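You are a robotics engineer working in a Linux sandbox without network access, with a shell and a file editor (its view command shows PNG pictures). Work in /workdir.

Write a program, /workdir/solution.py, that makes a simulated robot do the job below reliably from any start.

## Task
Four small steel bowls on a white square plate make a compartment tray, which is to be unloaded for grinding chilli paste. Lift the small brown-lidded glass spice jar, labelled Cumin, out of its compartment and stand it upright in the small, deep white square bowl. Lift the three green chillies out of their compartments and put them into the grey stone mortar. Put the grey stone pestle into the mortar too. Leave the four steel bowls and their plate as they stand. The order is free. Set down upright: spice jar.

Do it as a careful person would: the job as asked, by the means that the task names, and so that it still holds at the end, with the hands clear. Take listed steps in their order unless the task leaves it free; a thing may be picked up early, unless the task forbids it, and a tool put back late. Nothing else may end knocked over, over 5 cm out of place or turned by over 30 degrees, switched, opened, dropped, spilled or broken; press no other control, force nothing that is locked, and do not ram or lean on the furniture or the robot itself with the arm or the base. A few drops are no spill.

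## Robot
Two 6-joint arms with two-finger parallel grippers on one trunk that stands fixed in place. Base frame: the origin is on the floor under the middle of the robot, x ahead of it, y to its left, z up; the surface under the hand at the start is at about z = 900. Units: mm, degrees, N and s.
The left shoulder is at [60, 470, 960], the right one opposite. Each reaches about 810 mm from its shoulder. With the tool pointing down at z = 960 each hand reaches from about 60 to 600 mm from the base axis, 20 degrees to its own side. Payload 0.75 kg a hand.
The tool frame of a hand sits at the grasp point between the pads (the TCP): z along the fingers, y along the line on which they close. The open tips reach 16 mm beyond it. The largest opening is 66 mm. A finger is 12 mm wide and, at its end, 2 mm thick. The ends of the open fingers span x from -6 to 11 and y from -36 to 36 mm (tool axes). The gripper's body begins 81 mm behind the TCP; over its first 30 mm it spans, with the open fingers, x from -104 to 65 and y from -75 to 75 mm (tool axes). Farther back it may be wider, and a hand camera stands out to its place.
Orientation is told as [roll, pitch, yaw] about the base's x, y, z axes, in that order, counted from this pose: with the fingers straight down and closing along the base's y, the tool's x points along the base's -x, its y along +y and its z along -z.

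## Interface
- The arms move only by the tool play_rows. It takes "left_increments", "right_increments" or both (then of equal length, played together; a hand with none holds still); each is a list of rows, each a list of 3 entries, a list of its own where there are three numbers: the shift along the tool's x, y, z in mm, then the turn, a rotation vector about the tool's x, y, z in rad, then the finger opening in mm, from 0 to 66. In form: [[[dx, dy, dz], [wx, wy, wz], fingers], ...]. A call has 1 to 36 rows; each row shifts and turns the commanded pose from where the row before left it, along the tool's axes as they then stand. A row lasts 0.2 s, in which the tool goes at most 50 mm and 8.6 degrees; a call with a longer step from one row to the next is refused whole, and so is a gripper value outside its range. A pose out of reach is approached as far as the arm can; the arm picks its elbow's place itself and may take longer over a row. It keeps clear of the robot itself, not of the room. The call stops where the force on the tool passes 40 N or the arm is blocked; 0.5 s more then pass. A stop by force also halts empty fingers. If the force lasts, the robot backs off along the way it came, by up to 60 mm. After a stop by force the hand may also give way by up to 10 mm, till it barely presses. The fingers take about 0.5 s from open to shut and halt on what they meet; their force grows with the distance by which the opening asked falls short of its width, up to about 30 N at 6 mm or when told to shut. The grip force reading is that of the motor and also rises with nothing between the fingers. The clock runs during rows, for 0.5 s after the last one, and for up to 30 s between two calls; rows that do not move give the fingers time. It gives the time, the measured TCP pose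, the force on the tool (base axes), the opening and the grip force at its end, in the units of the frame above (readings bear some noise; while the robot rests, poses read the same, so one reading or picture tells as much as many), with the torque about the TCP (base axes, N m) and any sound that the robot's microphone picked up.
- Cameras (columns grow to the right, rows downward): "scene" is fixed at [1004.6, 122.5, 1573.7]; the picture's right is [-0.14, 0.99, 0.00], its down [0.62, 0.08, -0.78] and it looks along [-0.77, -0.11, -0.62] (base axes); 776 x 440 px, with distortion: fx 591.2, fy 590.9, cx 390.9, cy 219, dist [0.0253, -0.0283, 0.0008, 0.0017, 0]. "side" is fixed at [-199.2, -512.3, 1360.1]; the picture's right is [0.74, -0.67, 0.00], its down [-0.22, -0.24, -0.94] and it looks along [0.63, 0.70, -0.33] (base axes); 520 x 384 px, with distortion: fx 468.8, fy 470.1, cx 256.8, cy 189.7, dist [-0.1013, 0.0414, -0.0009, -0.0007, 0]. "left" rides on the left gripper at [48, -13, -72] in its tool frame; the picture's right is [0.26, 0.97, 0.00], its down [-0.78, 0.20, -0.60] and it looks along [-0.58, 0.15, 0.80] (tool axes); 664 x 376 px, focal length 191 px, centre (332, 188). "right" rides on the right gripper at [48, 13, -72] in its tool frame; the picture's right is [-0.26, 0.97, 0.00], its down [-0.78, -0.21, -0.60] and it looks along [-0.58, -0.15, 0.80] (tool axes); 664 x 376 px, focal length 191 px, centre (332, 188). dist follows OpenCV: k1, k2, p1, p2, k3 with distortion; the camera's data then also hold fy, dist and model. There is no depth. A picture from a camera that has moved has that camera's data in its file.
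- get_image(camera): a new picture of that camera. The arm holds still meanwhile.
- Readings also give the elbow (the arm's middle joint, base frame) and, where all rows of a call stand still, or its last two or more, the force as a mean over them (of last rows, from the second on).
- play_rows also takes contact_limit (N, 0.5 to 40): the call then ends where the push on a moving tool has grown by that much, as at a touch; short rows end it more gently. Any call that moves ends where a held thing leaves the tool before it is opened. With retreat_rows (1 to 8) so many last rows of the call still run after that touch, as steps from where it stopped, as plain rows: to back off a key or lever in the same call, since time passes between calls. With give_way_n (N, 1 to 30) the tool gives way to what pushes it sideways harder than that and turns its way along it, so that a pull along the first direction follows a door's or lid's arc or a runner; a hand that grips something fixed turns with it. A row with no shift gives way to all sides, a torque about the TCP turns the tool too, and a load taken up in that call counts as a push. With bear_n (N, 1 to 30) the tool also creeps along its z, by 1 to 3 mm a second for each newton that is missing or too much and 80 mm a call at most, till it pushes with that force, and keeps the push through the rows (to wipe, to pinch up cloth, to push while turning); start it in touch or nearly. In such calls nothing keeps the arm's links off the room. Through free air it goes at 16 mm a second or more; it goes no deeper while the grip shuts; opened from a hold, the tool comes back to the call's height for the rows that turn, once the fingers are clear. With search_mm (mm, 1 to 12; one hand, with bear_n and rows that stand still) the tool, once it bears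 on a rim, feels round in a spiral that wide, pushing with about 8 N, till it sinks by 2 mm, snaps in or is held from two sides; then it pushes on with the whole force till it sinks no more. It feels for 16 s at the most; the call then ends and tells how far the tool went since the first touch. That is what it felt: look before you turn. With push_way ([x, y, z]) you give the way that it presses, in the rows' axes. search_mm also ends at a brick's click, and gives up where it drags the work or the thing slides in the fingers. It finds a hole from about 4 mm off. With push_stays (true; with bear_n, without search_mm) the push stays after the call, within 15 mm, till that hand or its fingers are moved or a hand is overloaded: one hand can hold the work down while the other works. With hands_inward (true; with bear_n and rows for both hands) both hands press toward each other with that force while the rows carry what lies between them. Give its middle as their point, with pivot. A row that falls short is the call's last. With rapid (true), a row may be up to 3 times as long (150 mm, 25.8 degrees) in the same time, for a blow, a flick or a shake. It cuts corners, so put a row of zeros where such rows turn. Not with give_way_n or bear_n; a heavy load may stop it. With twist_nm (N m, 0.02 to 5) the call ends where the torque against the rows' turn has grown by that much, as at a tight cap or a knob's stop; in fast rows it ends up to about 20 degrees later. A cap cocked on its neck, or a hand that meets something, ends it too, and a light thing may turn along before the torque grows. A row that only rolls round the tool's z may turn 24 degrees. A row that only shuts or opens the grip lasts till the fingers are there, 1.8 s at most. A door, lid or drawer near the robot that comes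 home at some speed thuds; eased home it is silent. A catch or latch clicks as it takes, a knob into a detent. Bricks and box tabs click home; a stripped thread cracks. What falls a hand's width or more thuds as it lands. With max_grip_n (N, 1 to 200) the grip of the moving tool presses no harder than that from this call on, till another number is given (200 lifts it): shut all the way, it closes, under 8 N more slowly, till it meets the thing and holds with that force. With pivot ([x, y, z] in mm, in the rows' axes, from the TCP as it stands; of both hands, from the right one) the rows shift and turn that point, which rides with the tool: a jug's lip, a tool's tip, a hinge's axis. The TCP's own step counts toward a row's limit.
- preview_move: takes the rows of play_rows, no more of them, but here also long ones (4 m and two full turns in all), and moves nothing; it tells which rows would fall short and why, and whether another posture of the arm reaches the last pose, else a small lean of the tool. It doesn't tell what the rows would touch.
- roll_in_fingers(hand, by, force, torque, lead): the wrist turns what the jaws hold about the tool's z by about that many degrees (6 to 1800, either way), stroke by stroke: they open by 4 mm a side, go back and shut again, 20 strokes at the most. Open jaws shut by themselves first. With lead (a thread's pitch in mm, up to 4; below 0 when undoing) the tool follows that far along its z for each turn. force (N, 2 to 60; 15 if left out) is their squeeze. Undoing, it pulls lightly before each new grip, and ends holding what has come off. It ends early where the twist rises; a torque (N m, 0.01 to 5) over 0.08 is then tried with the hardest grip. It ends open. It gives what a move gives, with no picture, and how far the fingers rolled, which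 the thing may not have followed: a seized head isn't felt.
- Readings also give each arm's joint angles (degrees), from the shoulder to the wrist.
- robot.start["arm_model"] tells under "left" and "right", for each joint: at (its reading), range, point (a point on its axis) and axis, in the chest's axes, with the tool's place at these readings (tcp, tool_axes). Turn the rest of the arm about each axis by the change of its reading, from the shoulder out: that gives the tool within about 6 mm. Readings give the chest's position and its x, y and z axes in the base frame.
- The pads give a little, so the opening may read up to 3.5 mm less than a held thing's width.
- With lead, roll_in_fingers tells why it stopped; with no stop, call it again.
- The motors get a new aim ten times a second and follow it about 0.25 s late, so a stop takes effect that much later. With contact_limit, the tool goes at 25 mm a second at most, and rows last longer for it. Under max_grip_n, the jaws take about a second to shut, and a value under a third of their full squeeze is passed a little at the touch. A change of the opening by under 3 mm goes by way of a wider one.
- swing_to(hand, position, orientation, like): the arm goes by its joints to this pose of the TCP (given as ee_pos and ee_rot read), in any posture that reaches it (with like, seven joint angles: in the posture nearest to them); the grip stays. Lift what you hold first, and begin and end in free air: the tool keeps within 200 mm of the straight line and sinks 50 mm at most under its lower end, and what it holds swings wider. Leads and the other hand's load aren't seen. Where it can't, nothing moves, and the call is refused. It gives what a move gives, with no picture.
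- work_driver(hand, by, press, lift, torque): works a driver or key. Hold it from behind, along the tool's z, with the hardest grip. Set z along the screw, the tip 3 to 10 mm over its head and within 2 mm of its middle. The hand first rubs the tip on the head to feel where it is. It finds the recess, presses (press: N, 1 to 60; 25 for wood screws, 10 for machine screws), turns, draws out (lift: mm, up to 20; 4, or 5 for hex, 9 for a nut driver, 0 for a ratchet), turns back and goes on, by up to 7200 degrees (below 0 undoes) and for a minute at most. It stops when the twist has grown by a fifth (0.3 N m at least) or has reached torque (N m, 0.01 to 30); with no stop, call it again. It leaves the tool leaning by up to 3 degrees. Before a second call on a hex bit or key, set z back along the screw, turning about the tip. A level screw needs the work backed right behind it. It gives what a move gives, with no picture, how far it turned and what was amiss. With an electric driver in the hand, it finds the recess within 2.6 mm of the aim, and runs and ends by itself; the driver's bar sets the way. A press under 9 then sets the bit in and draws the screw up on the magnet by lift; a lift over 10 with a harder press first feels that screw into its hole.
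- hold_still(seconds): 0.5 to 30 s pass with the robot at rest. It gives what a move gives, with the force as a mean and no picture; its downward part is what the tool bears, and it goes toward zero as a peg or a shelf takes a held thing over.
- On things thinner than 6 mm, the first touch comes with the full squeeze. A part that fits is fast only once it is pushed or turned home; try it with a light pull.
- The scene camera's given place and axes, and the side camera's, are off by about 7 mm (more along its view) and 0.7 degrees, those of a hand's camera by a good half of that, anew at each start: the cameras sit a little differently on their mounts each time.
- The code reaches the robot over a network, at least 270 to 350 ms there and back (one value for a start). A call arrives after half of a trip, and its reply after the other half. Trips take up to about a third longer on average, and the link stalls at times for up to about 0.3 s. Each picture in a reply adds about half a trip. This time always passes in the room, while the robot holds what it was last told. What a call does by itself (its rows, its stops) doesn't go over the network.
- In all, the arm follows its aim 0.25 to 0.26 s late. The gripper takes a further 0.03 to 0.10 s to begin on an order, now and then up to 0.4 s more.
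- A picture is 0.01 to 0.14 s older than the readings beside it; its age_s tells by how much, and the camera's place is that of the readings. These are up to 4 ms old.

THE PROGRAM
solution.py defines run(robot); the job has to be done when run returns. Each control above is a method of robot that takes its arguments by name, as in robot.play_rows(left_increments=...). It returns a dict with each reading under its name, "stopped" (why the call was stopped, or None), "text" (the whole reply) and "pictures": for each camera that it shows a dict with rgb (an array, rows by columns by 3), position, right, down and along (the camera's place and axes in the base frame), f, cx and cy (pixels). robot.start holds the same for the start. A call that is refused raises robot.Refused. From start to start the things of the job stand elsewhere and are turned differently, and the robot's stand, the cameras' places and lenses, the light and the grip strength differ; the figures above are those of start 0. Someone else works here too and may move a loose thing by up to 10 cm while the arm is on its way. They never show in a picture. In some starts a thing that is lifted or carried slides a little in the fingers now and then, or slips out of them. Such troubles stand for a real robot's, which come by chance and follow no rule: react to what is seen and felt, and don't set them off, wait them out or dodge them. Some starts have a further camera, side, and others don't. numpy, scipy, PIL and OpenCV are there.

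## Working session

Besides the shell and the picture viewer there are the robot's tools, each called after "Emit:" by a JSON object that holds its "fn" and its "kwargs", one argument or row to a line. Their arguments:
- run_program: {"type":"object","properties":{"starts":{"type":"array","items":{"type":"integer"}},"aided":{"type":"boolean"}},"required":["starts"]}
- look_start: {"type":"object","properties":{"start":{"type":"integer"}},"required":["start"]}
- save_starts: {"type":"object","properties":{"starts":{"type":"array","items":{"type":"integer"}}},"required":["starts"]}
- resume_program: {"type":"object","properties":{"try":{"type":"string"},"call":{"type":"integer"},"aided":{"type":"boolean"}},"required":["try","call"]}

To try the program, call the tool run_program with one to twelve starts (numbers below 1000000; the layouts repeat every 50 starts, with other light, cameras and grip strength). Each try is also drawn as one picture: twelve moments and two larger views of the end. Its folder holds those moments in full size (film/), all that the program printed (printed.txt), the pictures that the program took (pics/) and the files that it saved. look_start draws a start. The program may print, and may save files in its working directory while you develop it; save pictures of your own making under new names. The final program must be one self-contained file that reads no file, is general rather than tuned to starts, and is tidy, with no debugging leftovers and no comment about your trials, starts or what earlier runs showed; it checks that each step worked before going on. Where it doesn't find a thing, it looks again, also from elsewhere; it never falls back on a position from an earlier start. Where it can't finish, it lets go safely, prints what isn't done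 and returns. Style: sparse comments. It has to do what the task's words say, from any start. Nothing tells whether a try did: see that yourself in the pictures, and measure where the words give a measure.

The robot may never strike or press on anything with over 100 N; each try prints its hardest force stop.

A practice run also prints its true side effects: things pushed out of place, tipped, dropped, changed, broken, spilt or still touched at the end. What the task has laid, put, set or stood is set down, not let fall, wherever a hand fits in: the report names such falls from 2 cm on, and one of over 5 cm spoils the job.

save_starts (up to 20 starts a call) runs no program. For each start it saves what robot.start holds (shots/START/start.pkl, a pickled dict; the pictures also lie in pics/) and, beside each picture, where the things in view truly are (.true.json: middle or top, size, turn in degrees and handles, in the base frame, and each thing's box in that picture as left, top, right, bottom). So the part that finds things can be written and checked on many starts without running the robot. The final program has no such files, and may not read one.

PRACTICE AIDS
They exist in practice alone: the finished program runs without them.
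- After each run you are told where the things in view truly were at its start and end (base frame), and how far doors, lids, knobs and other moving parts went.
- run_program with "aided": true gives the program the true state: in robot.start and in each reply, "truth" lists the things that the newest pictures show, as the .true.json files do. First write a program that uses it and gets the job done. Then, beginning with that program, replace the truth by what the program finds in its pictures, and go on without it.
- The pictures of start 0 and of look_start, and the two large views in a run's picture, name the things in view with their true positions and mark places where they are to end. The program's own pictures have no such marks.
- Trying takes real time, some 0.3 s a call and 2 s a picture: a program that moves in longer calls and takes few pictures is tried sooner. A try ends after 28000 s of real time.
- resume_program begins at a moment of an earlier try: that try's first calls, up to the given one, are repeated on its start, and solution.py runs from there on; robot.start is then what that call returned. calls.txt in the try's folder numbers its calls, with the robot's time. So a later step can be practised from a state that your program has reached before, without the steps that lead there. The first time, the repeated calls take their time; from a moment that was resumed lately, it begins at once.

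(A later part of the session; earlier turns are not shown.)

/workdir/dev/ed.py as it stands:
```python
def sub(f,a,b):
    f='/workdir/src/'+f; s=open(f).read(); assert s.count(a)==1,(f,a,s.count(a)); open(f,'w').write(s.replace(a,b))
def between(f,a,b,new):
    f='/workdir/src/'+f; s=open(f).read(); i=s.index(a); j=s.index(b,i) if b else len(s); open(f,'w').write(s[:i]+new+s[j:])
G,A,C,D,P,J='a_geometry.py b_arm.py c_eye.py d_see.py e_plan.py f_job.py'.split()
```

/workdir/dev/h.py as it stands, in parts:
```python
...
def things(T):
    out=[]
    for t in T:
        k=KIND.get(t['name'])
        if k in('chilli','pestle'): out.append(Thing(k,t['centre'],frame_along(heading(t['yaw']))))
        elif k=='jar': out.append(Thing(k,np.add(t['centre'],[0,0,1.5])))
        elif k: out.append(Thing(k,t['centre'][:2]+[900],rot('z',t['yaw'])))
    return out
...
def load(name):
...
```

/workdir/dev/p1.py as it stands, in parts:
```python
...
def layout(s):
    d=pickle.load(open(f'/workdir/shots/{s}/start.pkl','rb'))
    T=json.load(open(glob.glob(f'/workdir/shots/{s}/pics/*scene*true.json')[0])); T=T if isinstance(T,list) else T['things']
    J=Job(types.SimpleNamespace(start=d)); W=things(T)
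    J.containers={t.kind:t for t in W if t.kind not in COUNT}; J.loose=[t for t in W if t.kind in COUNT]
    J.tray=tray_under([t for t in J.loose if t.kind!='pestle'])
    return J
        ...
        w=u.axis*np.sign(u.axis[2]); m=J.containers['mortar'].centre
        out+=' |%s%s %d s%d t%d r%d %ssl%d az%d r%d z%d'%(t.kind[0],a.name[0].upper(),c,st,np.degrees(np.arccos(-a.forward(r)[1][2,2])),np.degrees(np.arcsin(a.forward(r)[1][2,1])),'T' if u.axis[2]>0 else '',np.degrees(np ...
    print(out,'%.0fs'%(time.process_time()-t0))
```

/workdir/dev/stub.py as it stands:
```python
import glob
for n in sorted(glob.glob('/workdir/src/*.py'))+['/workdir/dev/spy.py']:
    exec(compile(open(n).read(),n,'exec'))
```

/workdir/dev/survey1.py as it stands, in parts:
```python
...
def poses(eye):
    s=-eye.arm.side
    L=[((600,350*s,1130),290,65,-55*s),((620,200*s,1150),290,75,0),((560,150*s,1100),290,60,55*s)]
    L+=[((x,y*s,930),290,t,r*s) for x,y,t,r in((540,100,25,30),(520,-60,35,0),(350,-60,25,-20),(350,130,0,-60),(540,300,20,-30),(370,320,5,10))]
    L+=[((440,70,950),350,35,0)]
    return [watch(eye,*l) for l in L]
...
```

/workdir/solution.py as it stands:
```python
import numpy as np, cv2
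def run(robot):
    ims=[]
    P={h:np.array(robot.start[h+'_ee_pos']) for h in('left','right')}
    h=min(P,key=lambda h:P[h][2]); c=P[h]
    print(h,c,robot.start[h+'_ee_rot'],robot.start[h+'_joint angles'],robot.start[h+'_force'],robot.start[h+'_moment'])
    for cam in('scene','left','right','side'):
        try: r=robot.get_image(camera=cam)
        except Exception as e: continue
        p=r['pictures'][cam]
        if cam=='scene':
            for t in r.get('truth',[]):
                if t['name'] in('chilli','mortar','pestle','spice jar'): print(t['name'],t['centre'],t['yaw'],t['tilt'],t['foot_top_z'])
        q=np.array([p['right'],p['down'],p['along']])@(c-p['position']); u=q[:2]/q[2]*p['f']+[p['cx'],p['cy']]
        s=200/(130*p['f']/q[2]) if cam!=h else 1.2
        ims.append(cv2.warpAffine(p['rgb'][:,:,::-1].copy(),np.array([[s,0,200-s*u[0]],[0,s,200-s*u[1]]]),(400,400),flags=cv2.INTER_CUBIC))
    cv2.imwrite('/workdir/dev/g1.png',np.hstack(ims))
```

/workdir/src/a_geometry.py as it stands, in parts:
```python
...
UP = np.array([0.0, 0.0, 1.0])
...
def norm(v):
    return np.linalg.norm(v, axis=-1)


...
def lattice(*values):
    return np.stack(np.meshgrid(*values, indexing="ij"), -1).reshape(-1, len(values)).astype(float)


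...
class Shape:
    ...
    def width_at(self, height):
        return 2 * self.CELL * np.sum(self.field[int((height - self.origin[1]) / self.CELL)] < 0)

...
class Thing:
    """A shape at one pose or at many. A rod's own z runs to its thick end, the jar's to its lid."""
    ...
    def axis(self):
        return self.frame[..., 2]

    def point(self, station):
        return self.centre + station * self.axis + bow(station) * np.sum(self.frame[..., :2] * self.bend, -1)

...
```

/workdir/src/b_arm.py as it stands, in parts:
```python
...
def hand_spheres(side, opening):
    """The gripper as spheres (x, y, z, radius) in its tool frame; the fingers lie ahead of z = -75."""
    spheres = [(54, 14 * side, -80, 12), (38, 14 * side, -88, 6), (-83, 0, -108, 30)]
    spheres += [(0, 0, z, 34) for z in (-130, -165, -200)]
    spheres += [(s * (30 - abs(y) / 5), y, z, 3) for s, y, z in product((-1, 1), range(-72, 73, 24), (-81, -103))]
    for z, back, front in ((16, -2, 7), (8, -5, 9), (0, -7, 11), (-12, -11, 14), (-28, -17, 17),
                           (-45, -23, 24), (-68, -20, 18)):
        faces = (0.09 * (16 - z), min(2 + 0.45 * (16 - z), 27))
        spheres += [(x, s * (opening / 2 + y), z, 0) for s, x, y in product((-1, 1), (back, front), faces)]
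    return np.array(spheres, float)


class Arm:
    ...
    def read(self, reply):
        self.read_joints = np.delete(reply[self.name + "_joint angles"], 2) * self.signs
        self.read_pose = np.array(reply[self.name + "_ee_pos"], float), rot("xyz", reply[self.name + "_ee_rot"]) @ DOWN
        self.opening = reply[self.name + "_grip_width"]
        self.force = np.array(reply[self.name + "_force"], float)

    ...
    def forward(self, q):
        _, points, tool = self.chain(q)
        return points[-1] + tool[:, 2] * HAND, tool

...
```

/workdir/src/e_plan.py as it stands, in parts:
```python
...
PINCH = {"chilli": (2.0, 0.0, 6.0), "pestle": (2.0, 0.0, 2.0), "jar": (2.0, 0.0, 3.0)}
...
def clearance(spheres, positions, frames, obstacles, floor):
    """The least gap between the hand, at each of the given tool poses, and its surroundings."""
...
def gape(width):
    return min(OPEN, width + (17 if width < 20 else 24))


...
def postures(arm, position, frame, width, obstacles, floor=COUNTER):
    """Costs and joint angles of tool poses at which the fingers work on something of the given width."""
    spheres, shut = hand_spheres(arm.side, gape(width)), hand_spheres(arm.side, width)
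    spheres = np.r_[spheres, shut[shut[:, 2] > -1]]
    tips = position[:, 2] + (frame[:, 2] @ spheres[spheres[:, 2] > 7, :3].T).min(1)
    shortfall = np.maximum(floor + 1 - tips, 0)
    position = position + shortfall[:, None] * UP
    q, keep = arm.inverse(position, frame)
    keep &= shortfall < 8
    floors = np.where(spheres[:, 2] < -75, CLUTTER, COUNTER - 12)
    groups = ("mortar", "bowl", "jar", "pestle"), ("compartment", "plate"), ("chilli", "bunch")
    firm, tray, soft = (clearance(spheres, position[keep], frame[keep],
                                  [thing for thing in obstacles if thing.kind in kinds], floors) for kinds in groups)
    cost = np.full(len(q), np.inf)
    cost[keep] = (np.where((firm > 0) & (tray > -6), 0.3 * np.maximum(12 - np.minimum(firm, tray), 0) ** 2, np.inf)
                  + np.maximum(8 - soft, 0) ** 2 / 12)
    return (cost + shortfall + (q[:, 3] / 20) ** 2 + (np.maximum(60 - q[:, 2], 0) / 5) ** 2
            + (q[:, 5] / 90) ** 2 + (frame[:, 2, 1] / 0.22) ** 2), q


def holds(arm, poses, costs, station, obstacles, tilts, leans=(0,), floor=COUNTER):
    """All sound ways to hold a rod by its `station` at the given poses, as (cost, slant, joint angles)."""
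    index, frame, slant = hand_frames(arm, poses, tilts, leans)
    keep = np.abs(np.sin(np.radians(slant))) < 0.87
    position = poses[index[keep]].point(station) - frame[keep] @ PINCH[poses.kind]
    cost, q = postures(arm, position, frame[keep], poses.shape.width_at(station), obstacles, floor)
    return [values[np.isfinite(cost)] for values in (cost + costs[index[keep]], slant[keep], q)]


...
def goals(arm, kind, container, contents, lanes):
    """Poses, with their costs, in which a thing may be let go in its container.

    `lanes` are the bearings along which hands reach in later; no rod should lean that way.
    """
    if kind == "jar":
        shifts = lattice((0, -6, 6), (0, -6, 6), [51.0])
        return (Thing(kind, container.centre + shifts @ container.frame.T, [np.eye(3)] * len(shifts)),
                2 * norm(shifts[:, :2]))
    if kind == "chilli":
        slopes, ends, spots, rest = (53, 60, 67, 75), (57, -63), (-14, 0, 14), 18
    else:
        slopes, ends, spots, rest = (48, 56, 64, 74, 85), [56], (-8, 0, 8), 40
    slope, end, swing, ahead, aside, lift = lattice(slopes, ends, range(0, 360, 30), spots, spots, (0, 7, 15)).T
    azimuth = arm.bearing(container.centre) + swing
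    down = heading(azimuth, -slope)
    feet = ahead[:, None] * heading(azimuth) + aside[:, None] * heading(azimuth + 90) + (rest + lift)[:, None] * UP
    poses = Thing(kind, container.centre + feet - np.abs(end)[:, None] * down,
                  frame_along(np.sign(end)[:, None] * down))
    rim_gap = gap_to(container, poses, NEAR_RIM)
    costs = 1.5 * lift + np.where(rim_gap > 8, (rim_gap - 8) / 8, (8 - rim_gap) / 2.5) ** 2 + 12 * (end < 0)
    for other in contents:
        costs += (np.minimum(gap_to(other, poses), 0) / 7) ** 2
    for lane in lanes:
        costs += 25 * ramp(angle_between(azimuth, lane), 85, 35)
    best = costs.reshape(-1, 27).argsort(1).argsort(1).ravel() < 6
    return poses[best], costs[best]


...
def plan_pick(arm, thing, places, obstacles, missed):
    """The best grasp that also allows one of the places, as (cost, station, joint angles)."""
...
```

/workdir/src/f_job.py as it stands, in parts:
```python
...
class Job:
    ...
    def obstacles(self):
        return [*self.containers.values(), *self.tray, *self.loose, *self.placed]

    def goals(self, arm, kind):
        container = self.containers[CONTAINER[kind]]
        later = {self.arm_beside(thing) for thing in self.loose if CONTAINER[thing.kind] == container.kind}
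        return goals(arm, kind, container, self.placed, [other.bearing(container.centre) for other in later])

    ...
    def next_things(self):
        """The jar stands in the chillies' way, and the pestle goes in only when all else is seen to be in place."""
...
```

View /workdir/dev/g1.png

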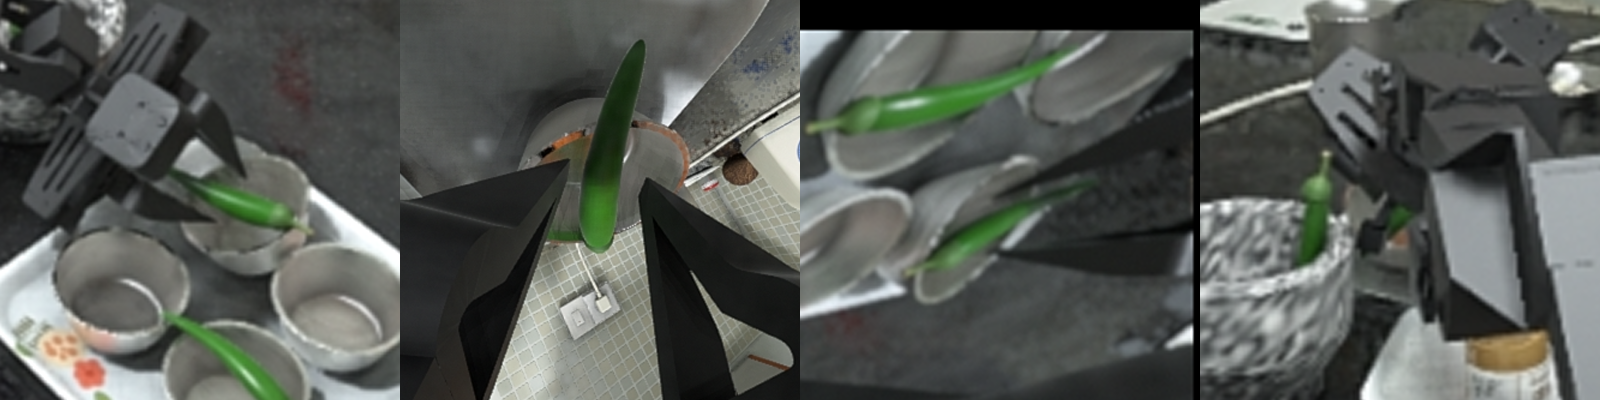

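```bash
cd /workdir/dev && export OMP_NUM_THREADS=1 OPENBLAS_NUM_THREADS=1 && cat > p5.py <<'EOF'
from p1 import *
ALL=dict(STATIONS['chilli'])
for s in map(int,sys.argv[1:]):
    J=layout(s); things=J.next_things(); J.placed.append(Thing('jar',J.containers['bowl'].centre+53*UP))
    for t in things[:3]: J.loose.remove(t)
    t.centre[2]=946
    for a in J.arms:
      out='%d %s'%(s,a.name)
      for st in (-20,-10,5,20,28):
        STATIONS['chilli']={st:ALL[st]}
        c,_,q=plan_pick(a,t,J.goals(a,'chilli'),J.obstacles(),[])
        if q is None: out+=' |s%d -'%st; continue
        p,f=a.forward(q); w=t.shape.width_at(st)
        g=[clearance(hand_spheres(a.side,o),p[None],f[None],J.tray,0)[0] for o in (gape(w),w)]
        out+=' |s%d c%d gap%.0f/%.0f roll%d tilt%d'%(st,c,*g,np.degrees(np.arcsin(f[2,1])),np.degrees(np.arccos(-f[2,2])))
      print(out)
EOF
python p5.py 10 16 0 9 1; grep -A8 "lowered short -1" ../runs/028_start209/log.txt | sed 's/  */ /g' | cut -c1-120
```

```text
10 right |s-20 - |s-10 - |s5 - |s20 c96 gap2/4 roll1 tilt41 |s28 c101 gap0/0 roll0 tilt32
10 left |s-20 c71 gap0/1 roll42 tilt50 |s-10 c57 gap2/0 roll42 tilt50 |s5 c83 gap1/4 roll42 tilt54 |s20 - |s28 -
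16 right |s-20 - |s-10 - |s5 - |s20 c105 gap2/3 roll6 tilt37 |s28 c101 gap0/0 roll0 tilt32
16 left |s-20 c65 gap0/1 roll33 tilt50 |s-10 c57 gap2/0 roll42 tilt50 |s5 c83 gap1/4 roll42 tilt54 |s20 - |s28 -
0 right |s-20 - |s-10 - |s5 - |s20 c95 gap2/4 roll-1 tilt41 |s28 c95 gap0/1 roll-2 tilt22
0 left |s-20 c58 gap1/1 roll27 tilt46 |s-10 c42 gap3/1 roll27 tilt46 |s5 c68 gap1/8 roll15 tilt48 |s20 c95 gap0/1 roll35 tilt54 |s28 c137 gap-1/-1 roll30 tilt54
9 right |s-20 c79 gap1/5 roll-24 tilt24 |s-10 - |s5 - |s20 c81 gap0/5 roll21 tilt21 |s28 c91 gap-1/-0 roll18 tilt18
9 left |s-20 - |s-10 - |s5 - |s20 - |s28 -
1 right |s-20 c46 gap1/6 roll-18 tilt18 |s-10 c49 gap4/10 roll-15 tilt18 |s5 c34 gap10/15 roll0 tilt15 |s20 c50 gap3/6 roll0 tilt8 |s28 c75 gap0/1 roll0 tilt22
1 left |s-20 c68 gap0/1 roll35 tilt50 |s-10 c71 gap0/-1 roll39 tilt54 |s5 - |s20 - |s28 -
 249 lowered short -1 err [ -5. 2. -10.] z [918.0, 1040.0] call 104
 250 move release miss [ 0.9 -0.1 -0.2] g 12.9 F6
 252 grip 26.9 -> 27.0 [564. 88.5 991.4]
 256 move release miss [-1.4 2.7 -6. ] g 27.0 F30
 259 move release miss [-0. 2.9 -8.7] g 46.9 F8
 259 RELEASED chilli err [ -5. 2. -10.] z [918.0, 1040.0] moved [ 2. -25. -11.] z [916.0, 1020.0]
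 259 PICK chilli(453,-220,949) az-89 el0 err[0,-3,0] y-90 t1 z939-960 call 108 rss 425
 259 plan right 52 -20 [ 35. 27. 72. 0. 83. -56.] 3.6s
 269 MOVED mortar [-10. -24. 0.] yaw -110.0 -120.0 v41
```

Emit:
{"fn": "resume_program", "kwargs": {
  "try": "028_start209",
  "call": 106,
  "aided": true
}}

```text
start 209: the program ran to its end; ended at 255 s after 4 calls; force stops 0; side effects: chilli is still touched; mortar is still touched; chilli was let fall 2 cm into its place; picture: runs/030_start209/film.png
truly, at the start (base frame, mm): spice jar middle [453.0, -123.0, 957.0], turned -90.0 degrees; square bowl middle [373.0, 87.0, 929.0], turned 172.0 degrees; chilli middle [453.0, -217.0, 949.0], turned -90.0 degrees; mortar middle [564.0, 64.0, 945.0], turned -110.0 degrees; chilli middle [547.0, -123.0, 949.0], turned -90.0 degrees; chilli middle [547.0, -217.0, 949.0], turned -90.0 degrees; pestle middle [417.0, 245.0, 919.0], turned 91.0 degrees; lid middle [453.0, -123.0, 1001.0], turned -90.0 degrees; small steel bowl middle [453.0, -123.0, 921.0], turned -90.0 degrees; small steel bowl middle [453.0, -217.0, 921.0], turned -90.0 degrees; square plate middle [500.0, -170.0, 908.0], turned -90.0 degrees; small steel bowl middle [547.0, -123.0, 921.0], turned -90.0 degrees; small steel bowl middle [547.0, -217.0, 921.0], turned -90.0 degrees
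truly, at the end (base frame, mm): spice jar middle [373.0, 85.0, 953.0], turned -71.0 degrees; square bowl middle [373.0, 87.0, 929.0], turned 172.0 degrees; chilli middle [453.0, -217.0, 949.0], turned -90.0 degrees; mortar middle [564.0, 64.0, 945.0], turned -110.0 degrees; chilli middle [571.0, 92.0, 971.0], turned -172.0 degrees; chilli middle [574.0, 65.0, 958.0], turned -178.0 degrees; pestle middle [417.0, 245.0, 919.0], turned 91.0 degrees; chilli paste bowl middle [635.0, 247.0, 918.0], turned -90.0 degrees; lid middle [373.0, 85.0, 997.0], turned -71.0 degrees; small steel bowl middle [548.0, -123.0, 921.0], turned -90.0 degrees; small steel bowl middle [453.0, -123.0, 921.0], turned -90.0 degrees; square plate middle [695.0, 306.0, 908.0], turned -85.0 degrees; square plate middle [500.0, -170.0, 908.0], turned -90.0 degrees; strainer middle [847.0, 56.0, 976.0], turned -139.0 degrees; small steel bowl middle [547.0, -217.0, 921.0], turned -90.0 degrees; small steel bowl middle [453.0, -217.0, 921.0], turned -90.0 degrees
truly, parts that move: socket switch turns from -8 (shut) to 8 (open) degrees: 8 at the start, 8 to 8 on the way, 8 at the end
right [ 564.    89.1 1004.5] [36.9, -68.1, 9.3] [47.8, 49.1, 0.0, 49.9, 3.4, 8.4, 10.1] [-9.6, -7.6, 2.2] [0.23, -0.31, -0.01]
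spice jar [373.0, 85.0, 953.0] -71.0 0 [903.0, 1003.0]
chilli [453.0, -217.0, 949.0] -90.0 1 [939.0, 960.0]
mortar [564.0, 64.0, 945.0] -110.0 0 [900.0, 990.0]
chilli [571.0, 92.0, 971.0] -172.0 77 [916.0, 1026.0]
chilli [574.0, 65.0, 958.0] -178.0 133 [911.0, 1005.0]
pestle [417.0, 245.0, 919.0] 91.0 0 [900.0, 939.0]
```

View /workdir/dev/g1.png

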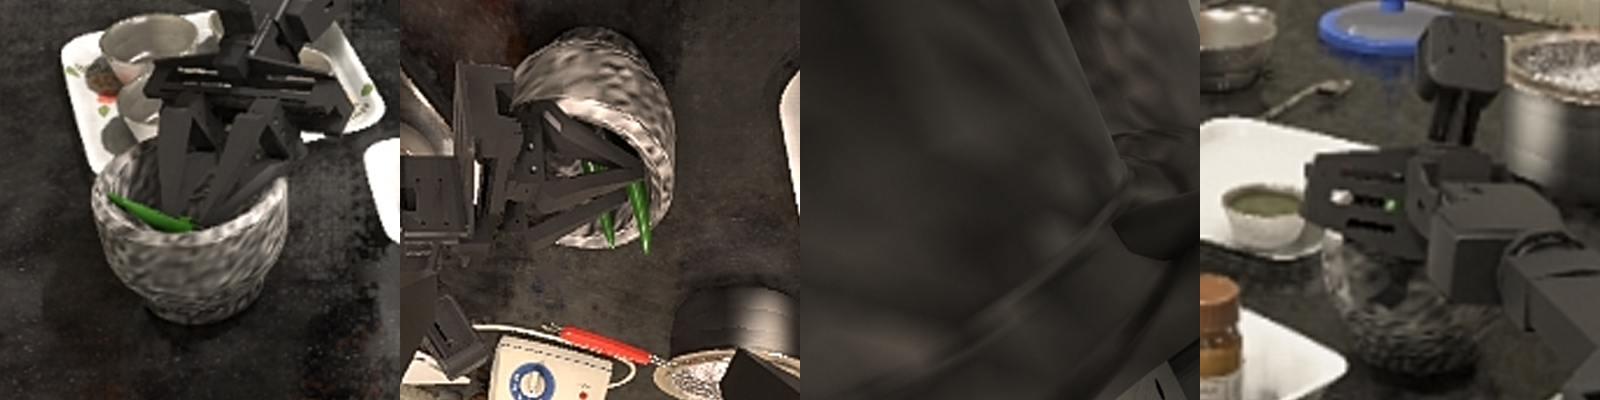

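```bash
cd /workdir/dev && export OMP_NUM_THREADS=1 OPENBLAS_NUM_THREADS=1 && python - <<'EOF'
from ed import *
sub(P,'''    spheres = np.r_[spheres, shut[shut[:, 2] > -1]]
''','''    camera_track = spheres[0] - np.outer((12, 24, 36), (0, 0, 1, 0))
    spheres = np.r_[spheres, shut[shut[:, 2] > -1], camera_track]
''')
sub(P,'''    cost[keep] = (np.where((firm > 0) & (tray > -6), 0.3 * np.maximum(12 - np.minimum(firm, tray), 0) ** 2, np.inf)
                  + np.maximum(8 - soft, 0) ** 2 / 12)
''','''    cost[keep] = np.where((firm > 0) & (tray > -6), 0.8 * np.maximum(14 - firm, 0) ** 2
                          + 0.3 * np.maximum(12 - tray, 0) ** 2 + np.maximum(8 - soft, 0) ** 2 / 12, np.inf)
''')
sub(P,'''    position = poses[index[keep]].point(station) - frame[keep] @ PINCH[poses.kind]
''','''    position = poses[index[keep]].point(station) - frame[keep] @ PINCH[poses.kind]
    position += 6 * frame[keep, :, 1] * frame[keep, 2:, 1]  # keeps a rolled hand's lower finger up
''')
sub(A,'''"""The gripper as spheres (x, y, z, radius) in its tool frame; the fingers lie ahead of z = -75."""''','''"""The hand as spheres (x, y, z, radius) in its tool frame, camera first; the fingers lie ahead of z = -75."""''')
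s=open('p1.py').read()
s=s.replace("""' |%s%s %d s%d t%d r%d %ssl%d az%d r%d z%d'""","""' |%s%s %d s%d t%d g%d %ssl%d az%d r%d z%d'""").replace("np.degrees(np.arcsin(a.forward(r)[1][2,1]))","clearance(hand_spheres(a.side,gape(a.opening+1)),a.forward(r)[0][None],a.forward(r)[1][None],[J.containers['mortar']],0)[0]")
open('p1.py','w').write(s)
EOF
(python p1.py 0 1 6 8 9 > /tmp/a.txt &  python p1.py 10 13 15 16 17 > /tmp/b.txt; wait); cat /tmp/a.txt /tmp/b.txt | sed -E 's/ az-?[0-9]+ r[0-9]+//g'
```

```text
0 746 |cR 87 s28 t64 g12 Tsl79 z79 |cL 55 s-10 t31 g13 sl67 z70 |cL 65 s-10 t24 g13 sl69 z71 |pL 4 s-32 t49 g14 sl61 z89 24s
1 690 |cR 36 s-10 t48 g10 sl65 z75 |cR 47 s20 t61 g10 Tsl69 z76 |cR 56 s-20 t51 g12 sl67 z69 |pL 15 s-32 t61 g13 sl67 z91 18s
6 700 |cR 44 s20 t61 g10 Tsl69 z76 |cR 52 s20 t61 g10 Tsl69 z76 |cR 65 s28 t61 g13 Tsl80 z79 |pL 8 s-32 t82 g13 sl71 z93 18s
8 707 |cR 57 s20 t58 g13 Tsl71 z77 |cR 77 s20 t64 g8 Tsl69 z76 |cR 64 s28 t64 g12 Tsl79 z79 |pL 8 s-32 t61 g14 sl68 z92 17s
9 734 |cR 89 s28 t64 g13 Tsl81 z80 |cR 99 s28 t64 g12 Tsl79 z79 |cR 73 s28 t64 g12 Tsl79 z79 |pL 2 s-32 t57 g16 sl54 z92 15s
10 747 |cR 87 s28 t64 g12 Tsl79 z79 |cR 96 s28 t64 g13 Tsl77 z79 |cR 74 s28 t61 g13 Tsl80 z79 |pL 3 s-32 t55 g16 sl63 z90 21s
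13 731 |cR 82 s20 t63 g8 Tsl70 z76 |cL 68 s-10 t33 g9 sl63 z69 |cL 66 s-10 t24 g13 sl69 z71 |pL 9 s-32 t58 g12 sl50 z90 26s
15 709 |cR 57 s20 t64 g11 Tsl70 z82 |cR 73 s20 t64 g7 Tsl67 z76 |cR 64 s28 t61 g13 Tsl80 z79 |pL 6 s-32 t58 g10 sl56 z86 20s
16 766 |cR 93 s28 t64 g12 Tsl79 z79 |cL 92 s-20 t33 g14 sl62 z68 |cR 76 s28 t64 g11 Tsl77 z79 |pL 7 s-32 t79 g14 sl84 z95 16s
17 747 |cR 87 s28 t64 g12 Tsl79 z79 |cL 51 s-10 t27 g11 sl65 z70 |cL 66 s-10 t25 g13 sl69 z71 |pL 4 s-32 t79 g25 sl85 z95 21s
```

```bash
cd /workdir/dev && export OMP_NUM_THREADS=1 OPENBLAS_NUM_THREADS=1 && python - <<'EOF'
from ed import *
sub(P,'(57, -63)','(57, -68)')
sub(P,'''slope, end, swing, ahead, aside, lift = lattice(slopes, ends, range(0, 360, 30), spots, spots, (0, 7, 15)).T''','''slope, end, swing, lift, ahead, aside = lattice(slopes, ends, range(0, 360, 30), (0, 6, 12), spots, spots).T''')
sub(P,'''best = costs.reshape(-1, 27).argsort(1).argsort(1).ravel() < 6''','''best = costs.reshape(-1, 9).argsort(1).argsort(1).ravel() < 3''')
sub(P,'28: 12,','28: 20,')
EOF
(python p1.py 0 1 6 8 9 > /tmp/a.txt &  python p1.py 10 13 15 16 17 > /tmp/b.txt; wait); cat /tmp/a.txt /tmp/b.txt | sed -E 's/ az-?[0-9]+ r[0-9]+//g'
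```

```text
0 746 |cR 55 s20 t73 g12 Tsl74 z95 |cL 67 s-10 t31 g11 sl64 z68 |cR 52 s20 t88 g14 Tsl76 z95 |pL 4 s-18 t76 g11 sl84 z95 32s
1 690 |cR 52 s20 t51 g12 Tsl65 z78 |cR 53 s20 t73 g12 Tsl74 z95 |cR 51 s20 t55 g14 Tsl70 z80 |pL 9 s-32 t76 g15 sl74 z93 29s
6 700 |cR 52 s20 t54 g12 Tsl68 z79 |cR 53 s20 t76 g12 Tsl76 z95 |cR 52 s20 t85 g12 Tsl76 z96 |pL 5 s-32 t82 g15 sl84 z95 29s
8 707 |cR 51 s20 t70 g13 Tsl76 z95 |cR 67 s20 t61 g14 Tsl76 z89 |cR 51 s20 t88 g13 Tsl78 z96 |pL 5 s-32 t76 g15 sl74 z93 25s
9 734 |cR 52 s20 t70 g13 Tsl76 z95 |cR 69 s20 t70 g12 Tsl75 z95 |cR 51 s20 t88 g13 Tsl78 z96 |pL 3 s-32 t84 g10 sl75 z94 20s
10 747 |cR 58 s20 t72 g12 Tsl74 z95 |cR 75 s20 t79 g11 Tsl75 z95 |cR 51 s20 t87 g14 Tsl76 z95 |pL 2 s-18 t76 g12 sl84 z95 27s
13 731 |cR 53 s20 t73 g12 Tsl74 z95 |cR 62 s20 t70 g12 Tsl74 z95 |cR 52 s20 t88 g14 Tsl76 z95 |pL 4 s-32 t61 g15 sl53 z97 37s
15 709 |cR 52 s20 t70 g13 Tsl76 z95 |cR 56 s20 t75 g12 Tsl75 z95 |cR 52 s20 t85 g15 Tsl79 z96 |pL 2 s-32 t78 g14 sl84 z95 32s
16 766 |cR 63 s20 t76 g12 Tsl75 z95 |cR 83 s20 t73 g13 Tsl78 z90 |cR 66 s20 t82 g12 Tsl77 z96 |pL 2 s-18 t76 g12 sl84 z95 23s
17 747 |cR 55 s20 t72 g12 Tsl74 z95 |cL 68 s-10 t30 g11 sl64 z68 |cR 51 s20 t88 g14 Tsl76 z95 |pL 4 s-32 t70 g19 sl74 z93 33s
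```

```bash
cd /workdir/dev && export OMP_NUM_THREADS=1 OPENBLAS_NUM_THREADS=1 && python - <<'EOF'
from ed import *
sub(P,'(0, 6, 12), spots','(0, 8), spots')
sub(P,'.ravel() < 3','.ravel() < 6')
sub(P,'12 * (end < 0)','25 * (end < 0)')
sub(P,'0.8 * np.maximum(14 - firm, 0)','0.9 * np.maximum(12.5 - firm, 0)')
sub(P,'20: 4, 28: 20,','19: 4, 25: 12,')
EOF
(python p1.py 0 1 6 8 9 14 > /tmp/a.txt &  python p1.py 10 13 15 16 17 19 > /tmp/b.txt; wait); cat /tmp/a.txt /tmp/b.txt | sed -E 's/ az-?[0-9]+ r[0-9]+//g'
```

```text
0 746 |cR 73 s19 t73 g11 Tsl78 z92 |cL 56 s-10 t21 g10 sl60 z67 |cR 54 s-20 t70 g5 sl71 z80 |pL 10 s-18 t76 g13 sl81 z95 42s
1 690 |cR 22 s-10 t49 g11 sl65 z77 |cR 50 s-10 t55 g4 sl58 z74 |cR 40 s-10 t55 g10 sl75 z80 |pL 15 s-32 t76 g15 sl74 z93 37s
6 700 |cR 26 s-10 t57 g8 sl74 z80 |cR 48 s-20 t61 g7 sl61 z76 |cR 43 s-20 t57 g10 sl66 z78 |pL 10 s-32 t82 g12 sl75 z94 37s
8 707 |cR 40 s-10 t54 g7 sl66 z77 |cR 69 s-20 t70 g3 sl63 z77 |cR 45 s-20 t64 g9 sl70 z79 |pL 10 s-32 t61 g11 sl58 z88 36s
9 734 |cR 66 s19 t67 g10 Tsl75 z82 |cR 78 s-20 t67 g5 sl64 z77 |cR 62 s-20 t66 g7 sl68 z78 |pL 9 s-32 t84 g10 sl75 z94 29s
14 673 |cR 18 s-10 t51 g11 sl73 z80 |cR 46 s5 t45 g11 Tsl66 z80 |cR 32 s-10 t52 g6 sl58 z74 |pL 12 s-18 t70 g12 sl84 z95 42s
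10 747 |cR 80 s19 t73 g11 Tsl78 z92 |cR 84 s19 t66 g8 Tsl74 z91 |cR 61 s19 t79 g12 Tsl78 z92 |pL 3 s-32 t82 g16 sl73 z93 38s
13 731 |cR 63 s19 t64 g12 Tsl72 z82 |cL 61 s-10 t28 g11 sl57 z74 |cR 56 s-20 t61 g10 sl82 z82 |pL 14 s-32 t57 g10 sl54 z85 47s
15 709 |cR 34 s-10 t54 g8 sl66 z77 |cR 61 s-20 t61 g7 sl61 z76 |cR 45 s-20 t61 g10 sl69 z79 |pL 10 s-32 t61 g11 sl60 z88 39s
16 766 |cR 87 s25 t82 g11 Tsl75 z91 |cL 84 s-20 t34 g11 sl61 z67 |cR 61 s19 t79 g12 Tsl78 z92 |pL 8 s-32 t81 g17 sl73 z93 29s
17 747 |cR 73 s19 t73 g11 Tsl78 z92 |cL 52 s-10 t21 g10 sl60 z67 |cL 62 s-10 t21 g12 sl65 z69 |pL 6 s-18 t75 g12 sl80 z95 40s
19 613 |cR 4 s-10 t46 g12 sl60 z75 |cR 38 s5 t42 g11 Tsl60 z77 |cR 15 s-10 t45 g12 sl59 z75 |pL 15 s-32 t87 g19 sl85 z95 33s
```

```bash
cd /workdir/dev && export OMP_NUM_THREADS=1 OPENBLAS_NUM_THREADS=1 && python - <<'EOF'
from ed import *
between(P,'''    keep = mismatch < (''','''    as_held = ''','''    fitting = np.flatnonzero(mismatch < (10 if load.kind == "jar" else 32))
    if not len(fitting):
        return None
    keep, rise = lattice(fitting, (0, 5, 10)).astype(int).T
    rods, frame = poses[index[keep]], frame[keep]
    foot = -52 * rods.axis[:, 2:]
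    position = rods.point(foot) - np.einsum("nij,nj->ni", frame, load.point(foot)) + rise[:, None] * UP
    cost, q = postures(arm, position, frame, arm.opening + 1, obstacles)
    cost += costs[index[keep]] + (mismatch[keep] / 3) ** 2 + 2.5 * rise + norm(q - arm.joints) / 20
''')
EOF
(python p1.py 0 1 8 > /tmp/a.txt &  python -m cProfile -s cumtime p1.py 9 | grep -v "^$" | grep "^9\|e_plan\|inverse\|(rot)\|(distance)" | cut -c1-200 > /tmp/b.txt; wait); cat /tmp/a.txt /tmp/b.txt | sed -E 's/ az-?[0-9]+ r[0-9]+//g; s/  +/ /g'
```

```text
0 746 |cR 73 s19 t73 g11 Tsl78 z92 |cL 56 s-10 t21 g10 sl60 z67 |cR 54 s-20 t70 g10 sl71 z85 |pL 10 s-18 t79 g10 sl80 z95 50s
1 690 |cR 22 s-10 t49 g11 sl65 z77 |cR 50 s-10 t61 g10 sl64 z86 |cR 41 s-10 t54 g9 sl61 z80 |pL 13 s-32 t61 g11 sl58 z88 49s
8 707 |cR 40 s-10 t54 g11 sl66 z82 |cR 68 s-20 t75 g8 sl69 z89 |cR 47 s-20 t64 g10 sl65 z82 |pL 6 s-32 t57 g11 sl57 z86 43s
9 734 |cR 66 s19 t67 g10 Tsl75 z82 |cR 78 s-20 t69 g11 sl67 z88 |cR 62 s-20 t70 g10 sl71 z85 |pL 7 s-32 t57 g10 sl56 z86 36s
 90 0.062 0.001 35.594 0.395 e_plan.py:53(postures)
 360 0.085 0.000 34.140 0.095 e_plan.py:65(<genexpr>)
 274 9.938 0.036 34.057 0.124 e_plan.py:24(clearance)
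 10 0.013 0.001 27.756 2.776 e_plan.py:139(plan_pick)
 85 0.108 0.001 27.643 0.325 e_plan.py:74(holds)
 1239 0.024 0.000 18.270 0.015 a_geometry.py:154(distance)
 1239 2.436 0.002 16.659 0.013 a_geometry.py:81(distance)
 5 0.020 0.004 8.997 1.799 e_plan.py:164(plan_place)
 90 0.171 0.002 1.248 0.014 b_arm.py:91(inverse)
 295 1.017 0.003 1.020 0.003 a_geometry.py:28(rot)
 47 0.008 0.000 0.557 0.012 e_plan.py:84(gap_to)
 90 0.033 0.000 0.428 0.005 e_plan.py:38(hand_frames)
 15 0.002 0.000 0.183 0.012 e_plan.py:92(goals)
 120 0.000 0.000 0.001 0.000 e_plan.py:194(juts_from)
 120 0.000 0.000 0.001 0.000 e_plan.py:143(<genexpr>)
 94 0.000 0.000 0.000 0.000 e_plan.py:34(gape)
 1 0.000 0.000 0.000 0.000 e_plan.py:14(tray_under)
 208 0.000 0.000 0.000 0.000 e_plan.py:150(<genexpr>)
 10 0.000 0.000 0.000 0.000 e_plan.py:179(<genexpr>)
 64 0.000 0.000 0.000 0.000 e_plan.py:149(<genexpr>)
 1 0.000 0.000 0.000 0.000 e_plan.py:1(<module>)
```

```bash
cd /workdir/dev && export OMP_NUM_THREADS=1 OPENBLAS_NUM_THREADS=1 && python - <<'EOF'
from ed import *
sub(P,'0.9 * np.maximum(12.5 - firm, 0)','0.7 * np.maximum(11 - firm, 0)')
sub(P,'2.5 * rise','3.5 * rise')
sub(P,'costs = 1.5 * lift','costs = 2.2 * lift')
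sub(P,'(0, 8), spots','(0, 7), spots')
sub(P,'np.outer((12, 24, 36), (0, 0, 1, 0))','np.outer((12, 24, 36), (0, 0, 1, -0.15))')
EOF
(python p1.py 0 1 6 8 14 > /tmp/a.txt &  python p1.py 9 10 15 16 17 > /tmp/b.txt; wait); cat /tmp/a.txt /tmp/b.txt | sed -E 's/ az-?[0-9]+ r[0-9]+//g'; cd ..; cp dev/stub.py solution.py; echo '{"seed":0,"rows":[5,40],"most":2,"jar":0,"chilli":0,"pestle":0,"until":1100}' > dev/drop.json
```

```text
0 746 |cR 71 s19 t73 g7 Tsl81 z84 |cL 45 s-10 t25 g8 sl58 z66 |cL 53 s-10 t21 g10 sl63 z68 |pL 10 s-32 t72 g16 sl74 z93 49s
1 690 |cR 17 s-10 t48 g10 sl65 z76 |cR 47 s-10 t58 g6 sl61 z79 |cR 38 s-20 t51 g12 sl67 z69 |pL 14 s-18 t58 g10 sl75 z94 45s
6 700 |cR 29 s-10 t58 g7 sl74 z79 |cR 46 s-20 t61 g6 sl61 z75 |cR 43 s-20 t64 g7 sl67 z77 |pL 9 s-32 t82 g8 sl73 z93 44s
8 707 |cR 39 s-10 t55 g6 sl66 z76 |cR 62 s5 t55 g6 Tsl70 z81 |cR 44 s-20 t61 g9 sl67 z77 |pL 8 s-18 t58 g10 sl64 z97 43s
14 673 |cR 12 s-10 t43 g8 sl59 z67 |cR 41 s5 t49 g10 Tsl64 z79 |cR 34 s-10 t51 g5 sl58 z73 |pL 14 s-18 t54 g10 sl76 z94 54s
9 734 |cR 68 s19 t66 g8 Tsl69 z81 |cR 77 s-20 t70 g7 sl65 z81 |cR 62 s-20 t61 g9 sl82 z81 |pL 7 s-32 t58 g10 sl60 z89 37s
10 747 |cR 78 s19 t72 g7 Tsl81 z84 |cR 85 s19 t67 g8 Tsl77 z91 |cR 65 s19 t82 g9 Tsl75 z90 |pL 5 s-32 t58 g10 sl56 z86 47s
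15 709 |cR 33 s-10 t55 g7 sl66 z76 |cR 56 s-20 t70 g8 sl68 z82 |cR 41 s-20 t66 g9 sl75 z80 |pL 11 s-32 t75 g13 sl74 z93 47s
16 766 |cR 84 s19 t75 g6 Tsl75 z90 |cL 80 s-20 t34 g11 sl61 z67 |cR 65 s19 t82 g9 Tsl75 z90 |pL 7 s-32 t73 g12 sl74 z93 37s
17 747 |cR 71 s19 t73 g7 Tsl81 z84 |cL 44 s-10 t33 g9 sl67 z70 |cL 50 s-10 t19 g9 sl61 z68 |pL 7 s-18 t78 g10 sl80 z95 51s
```

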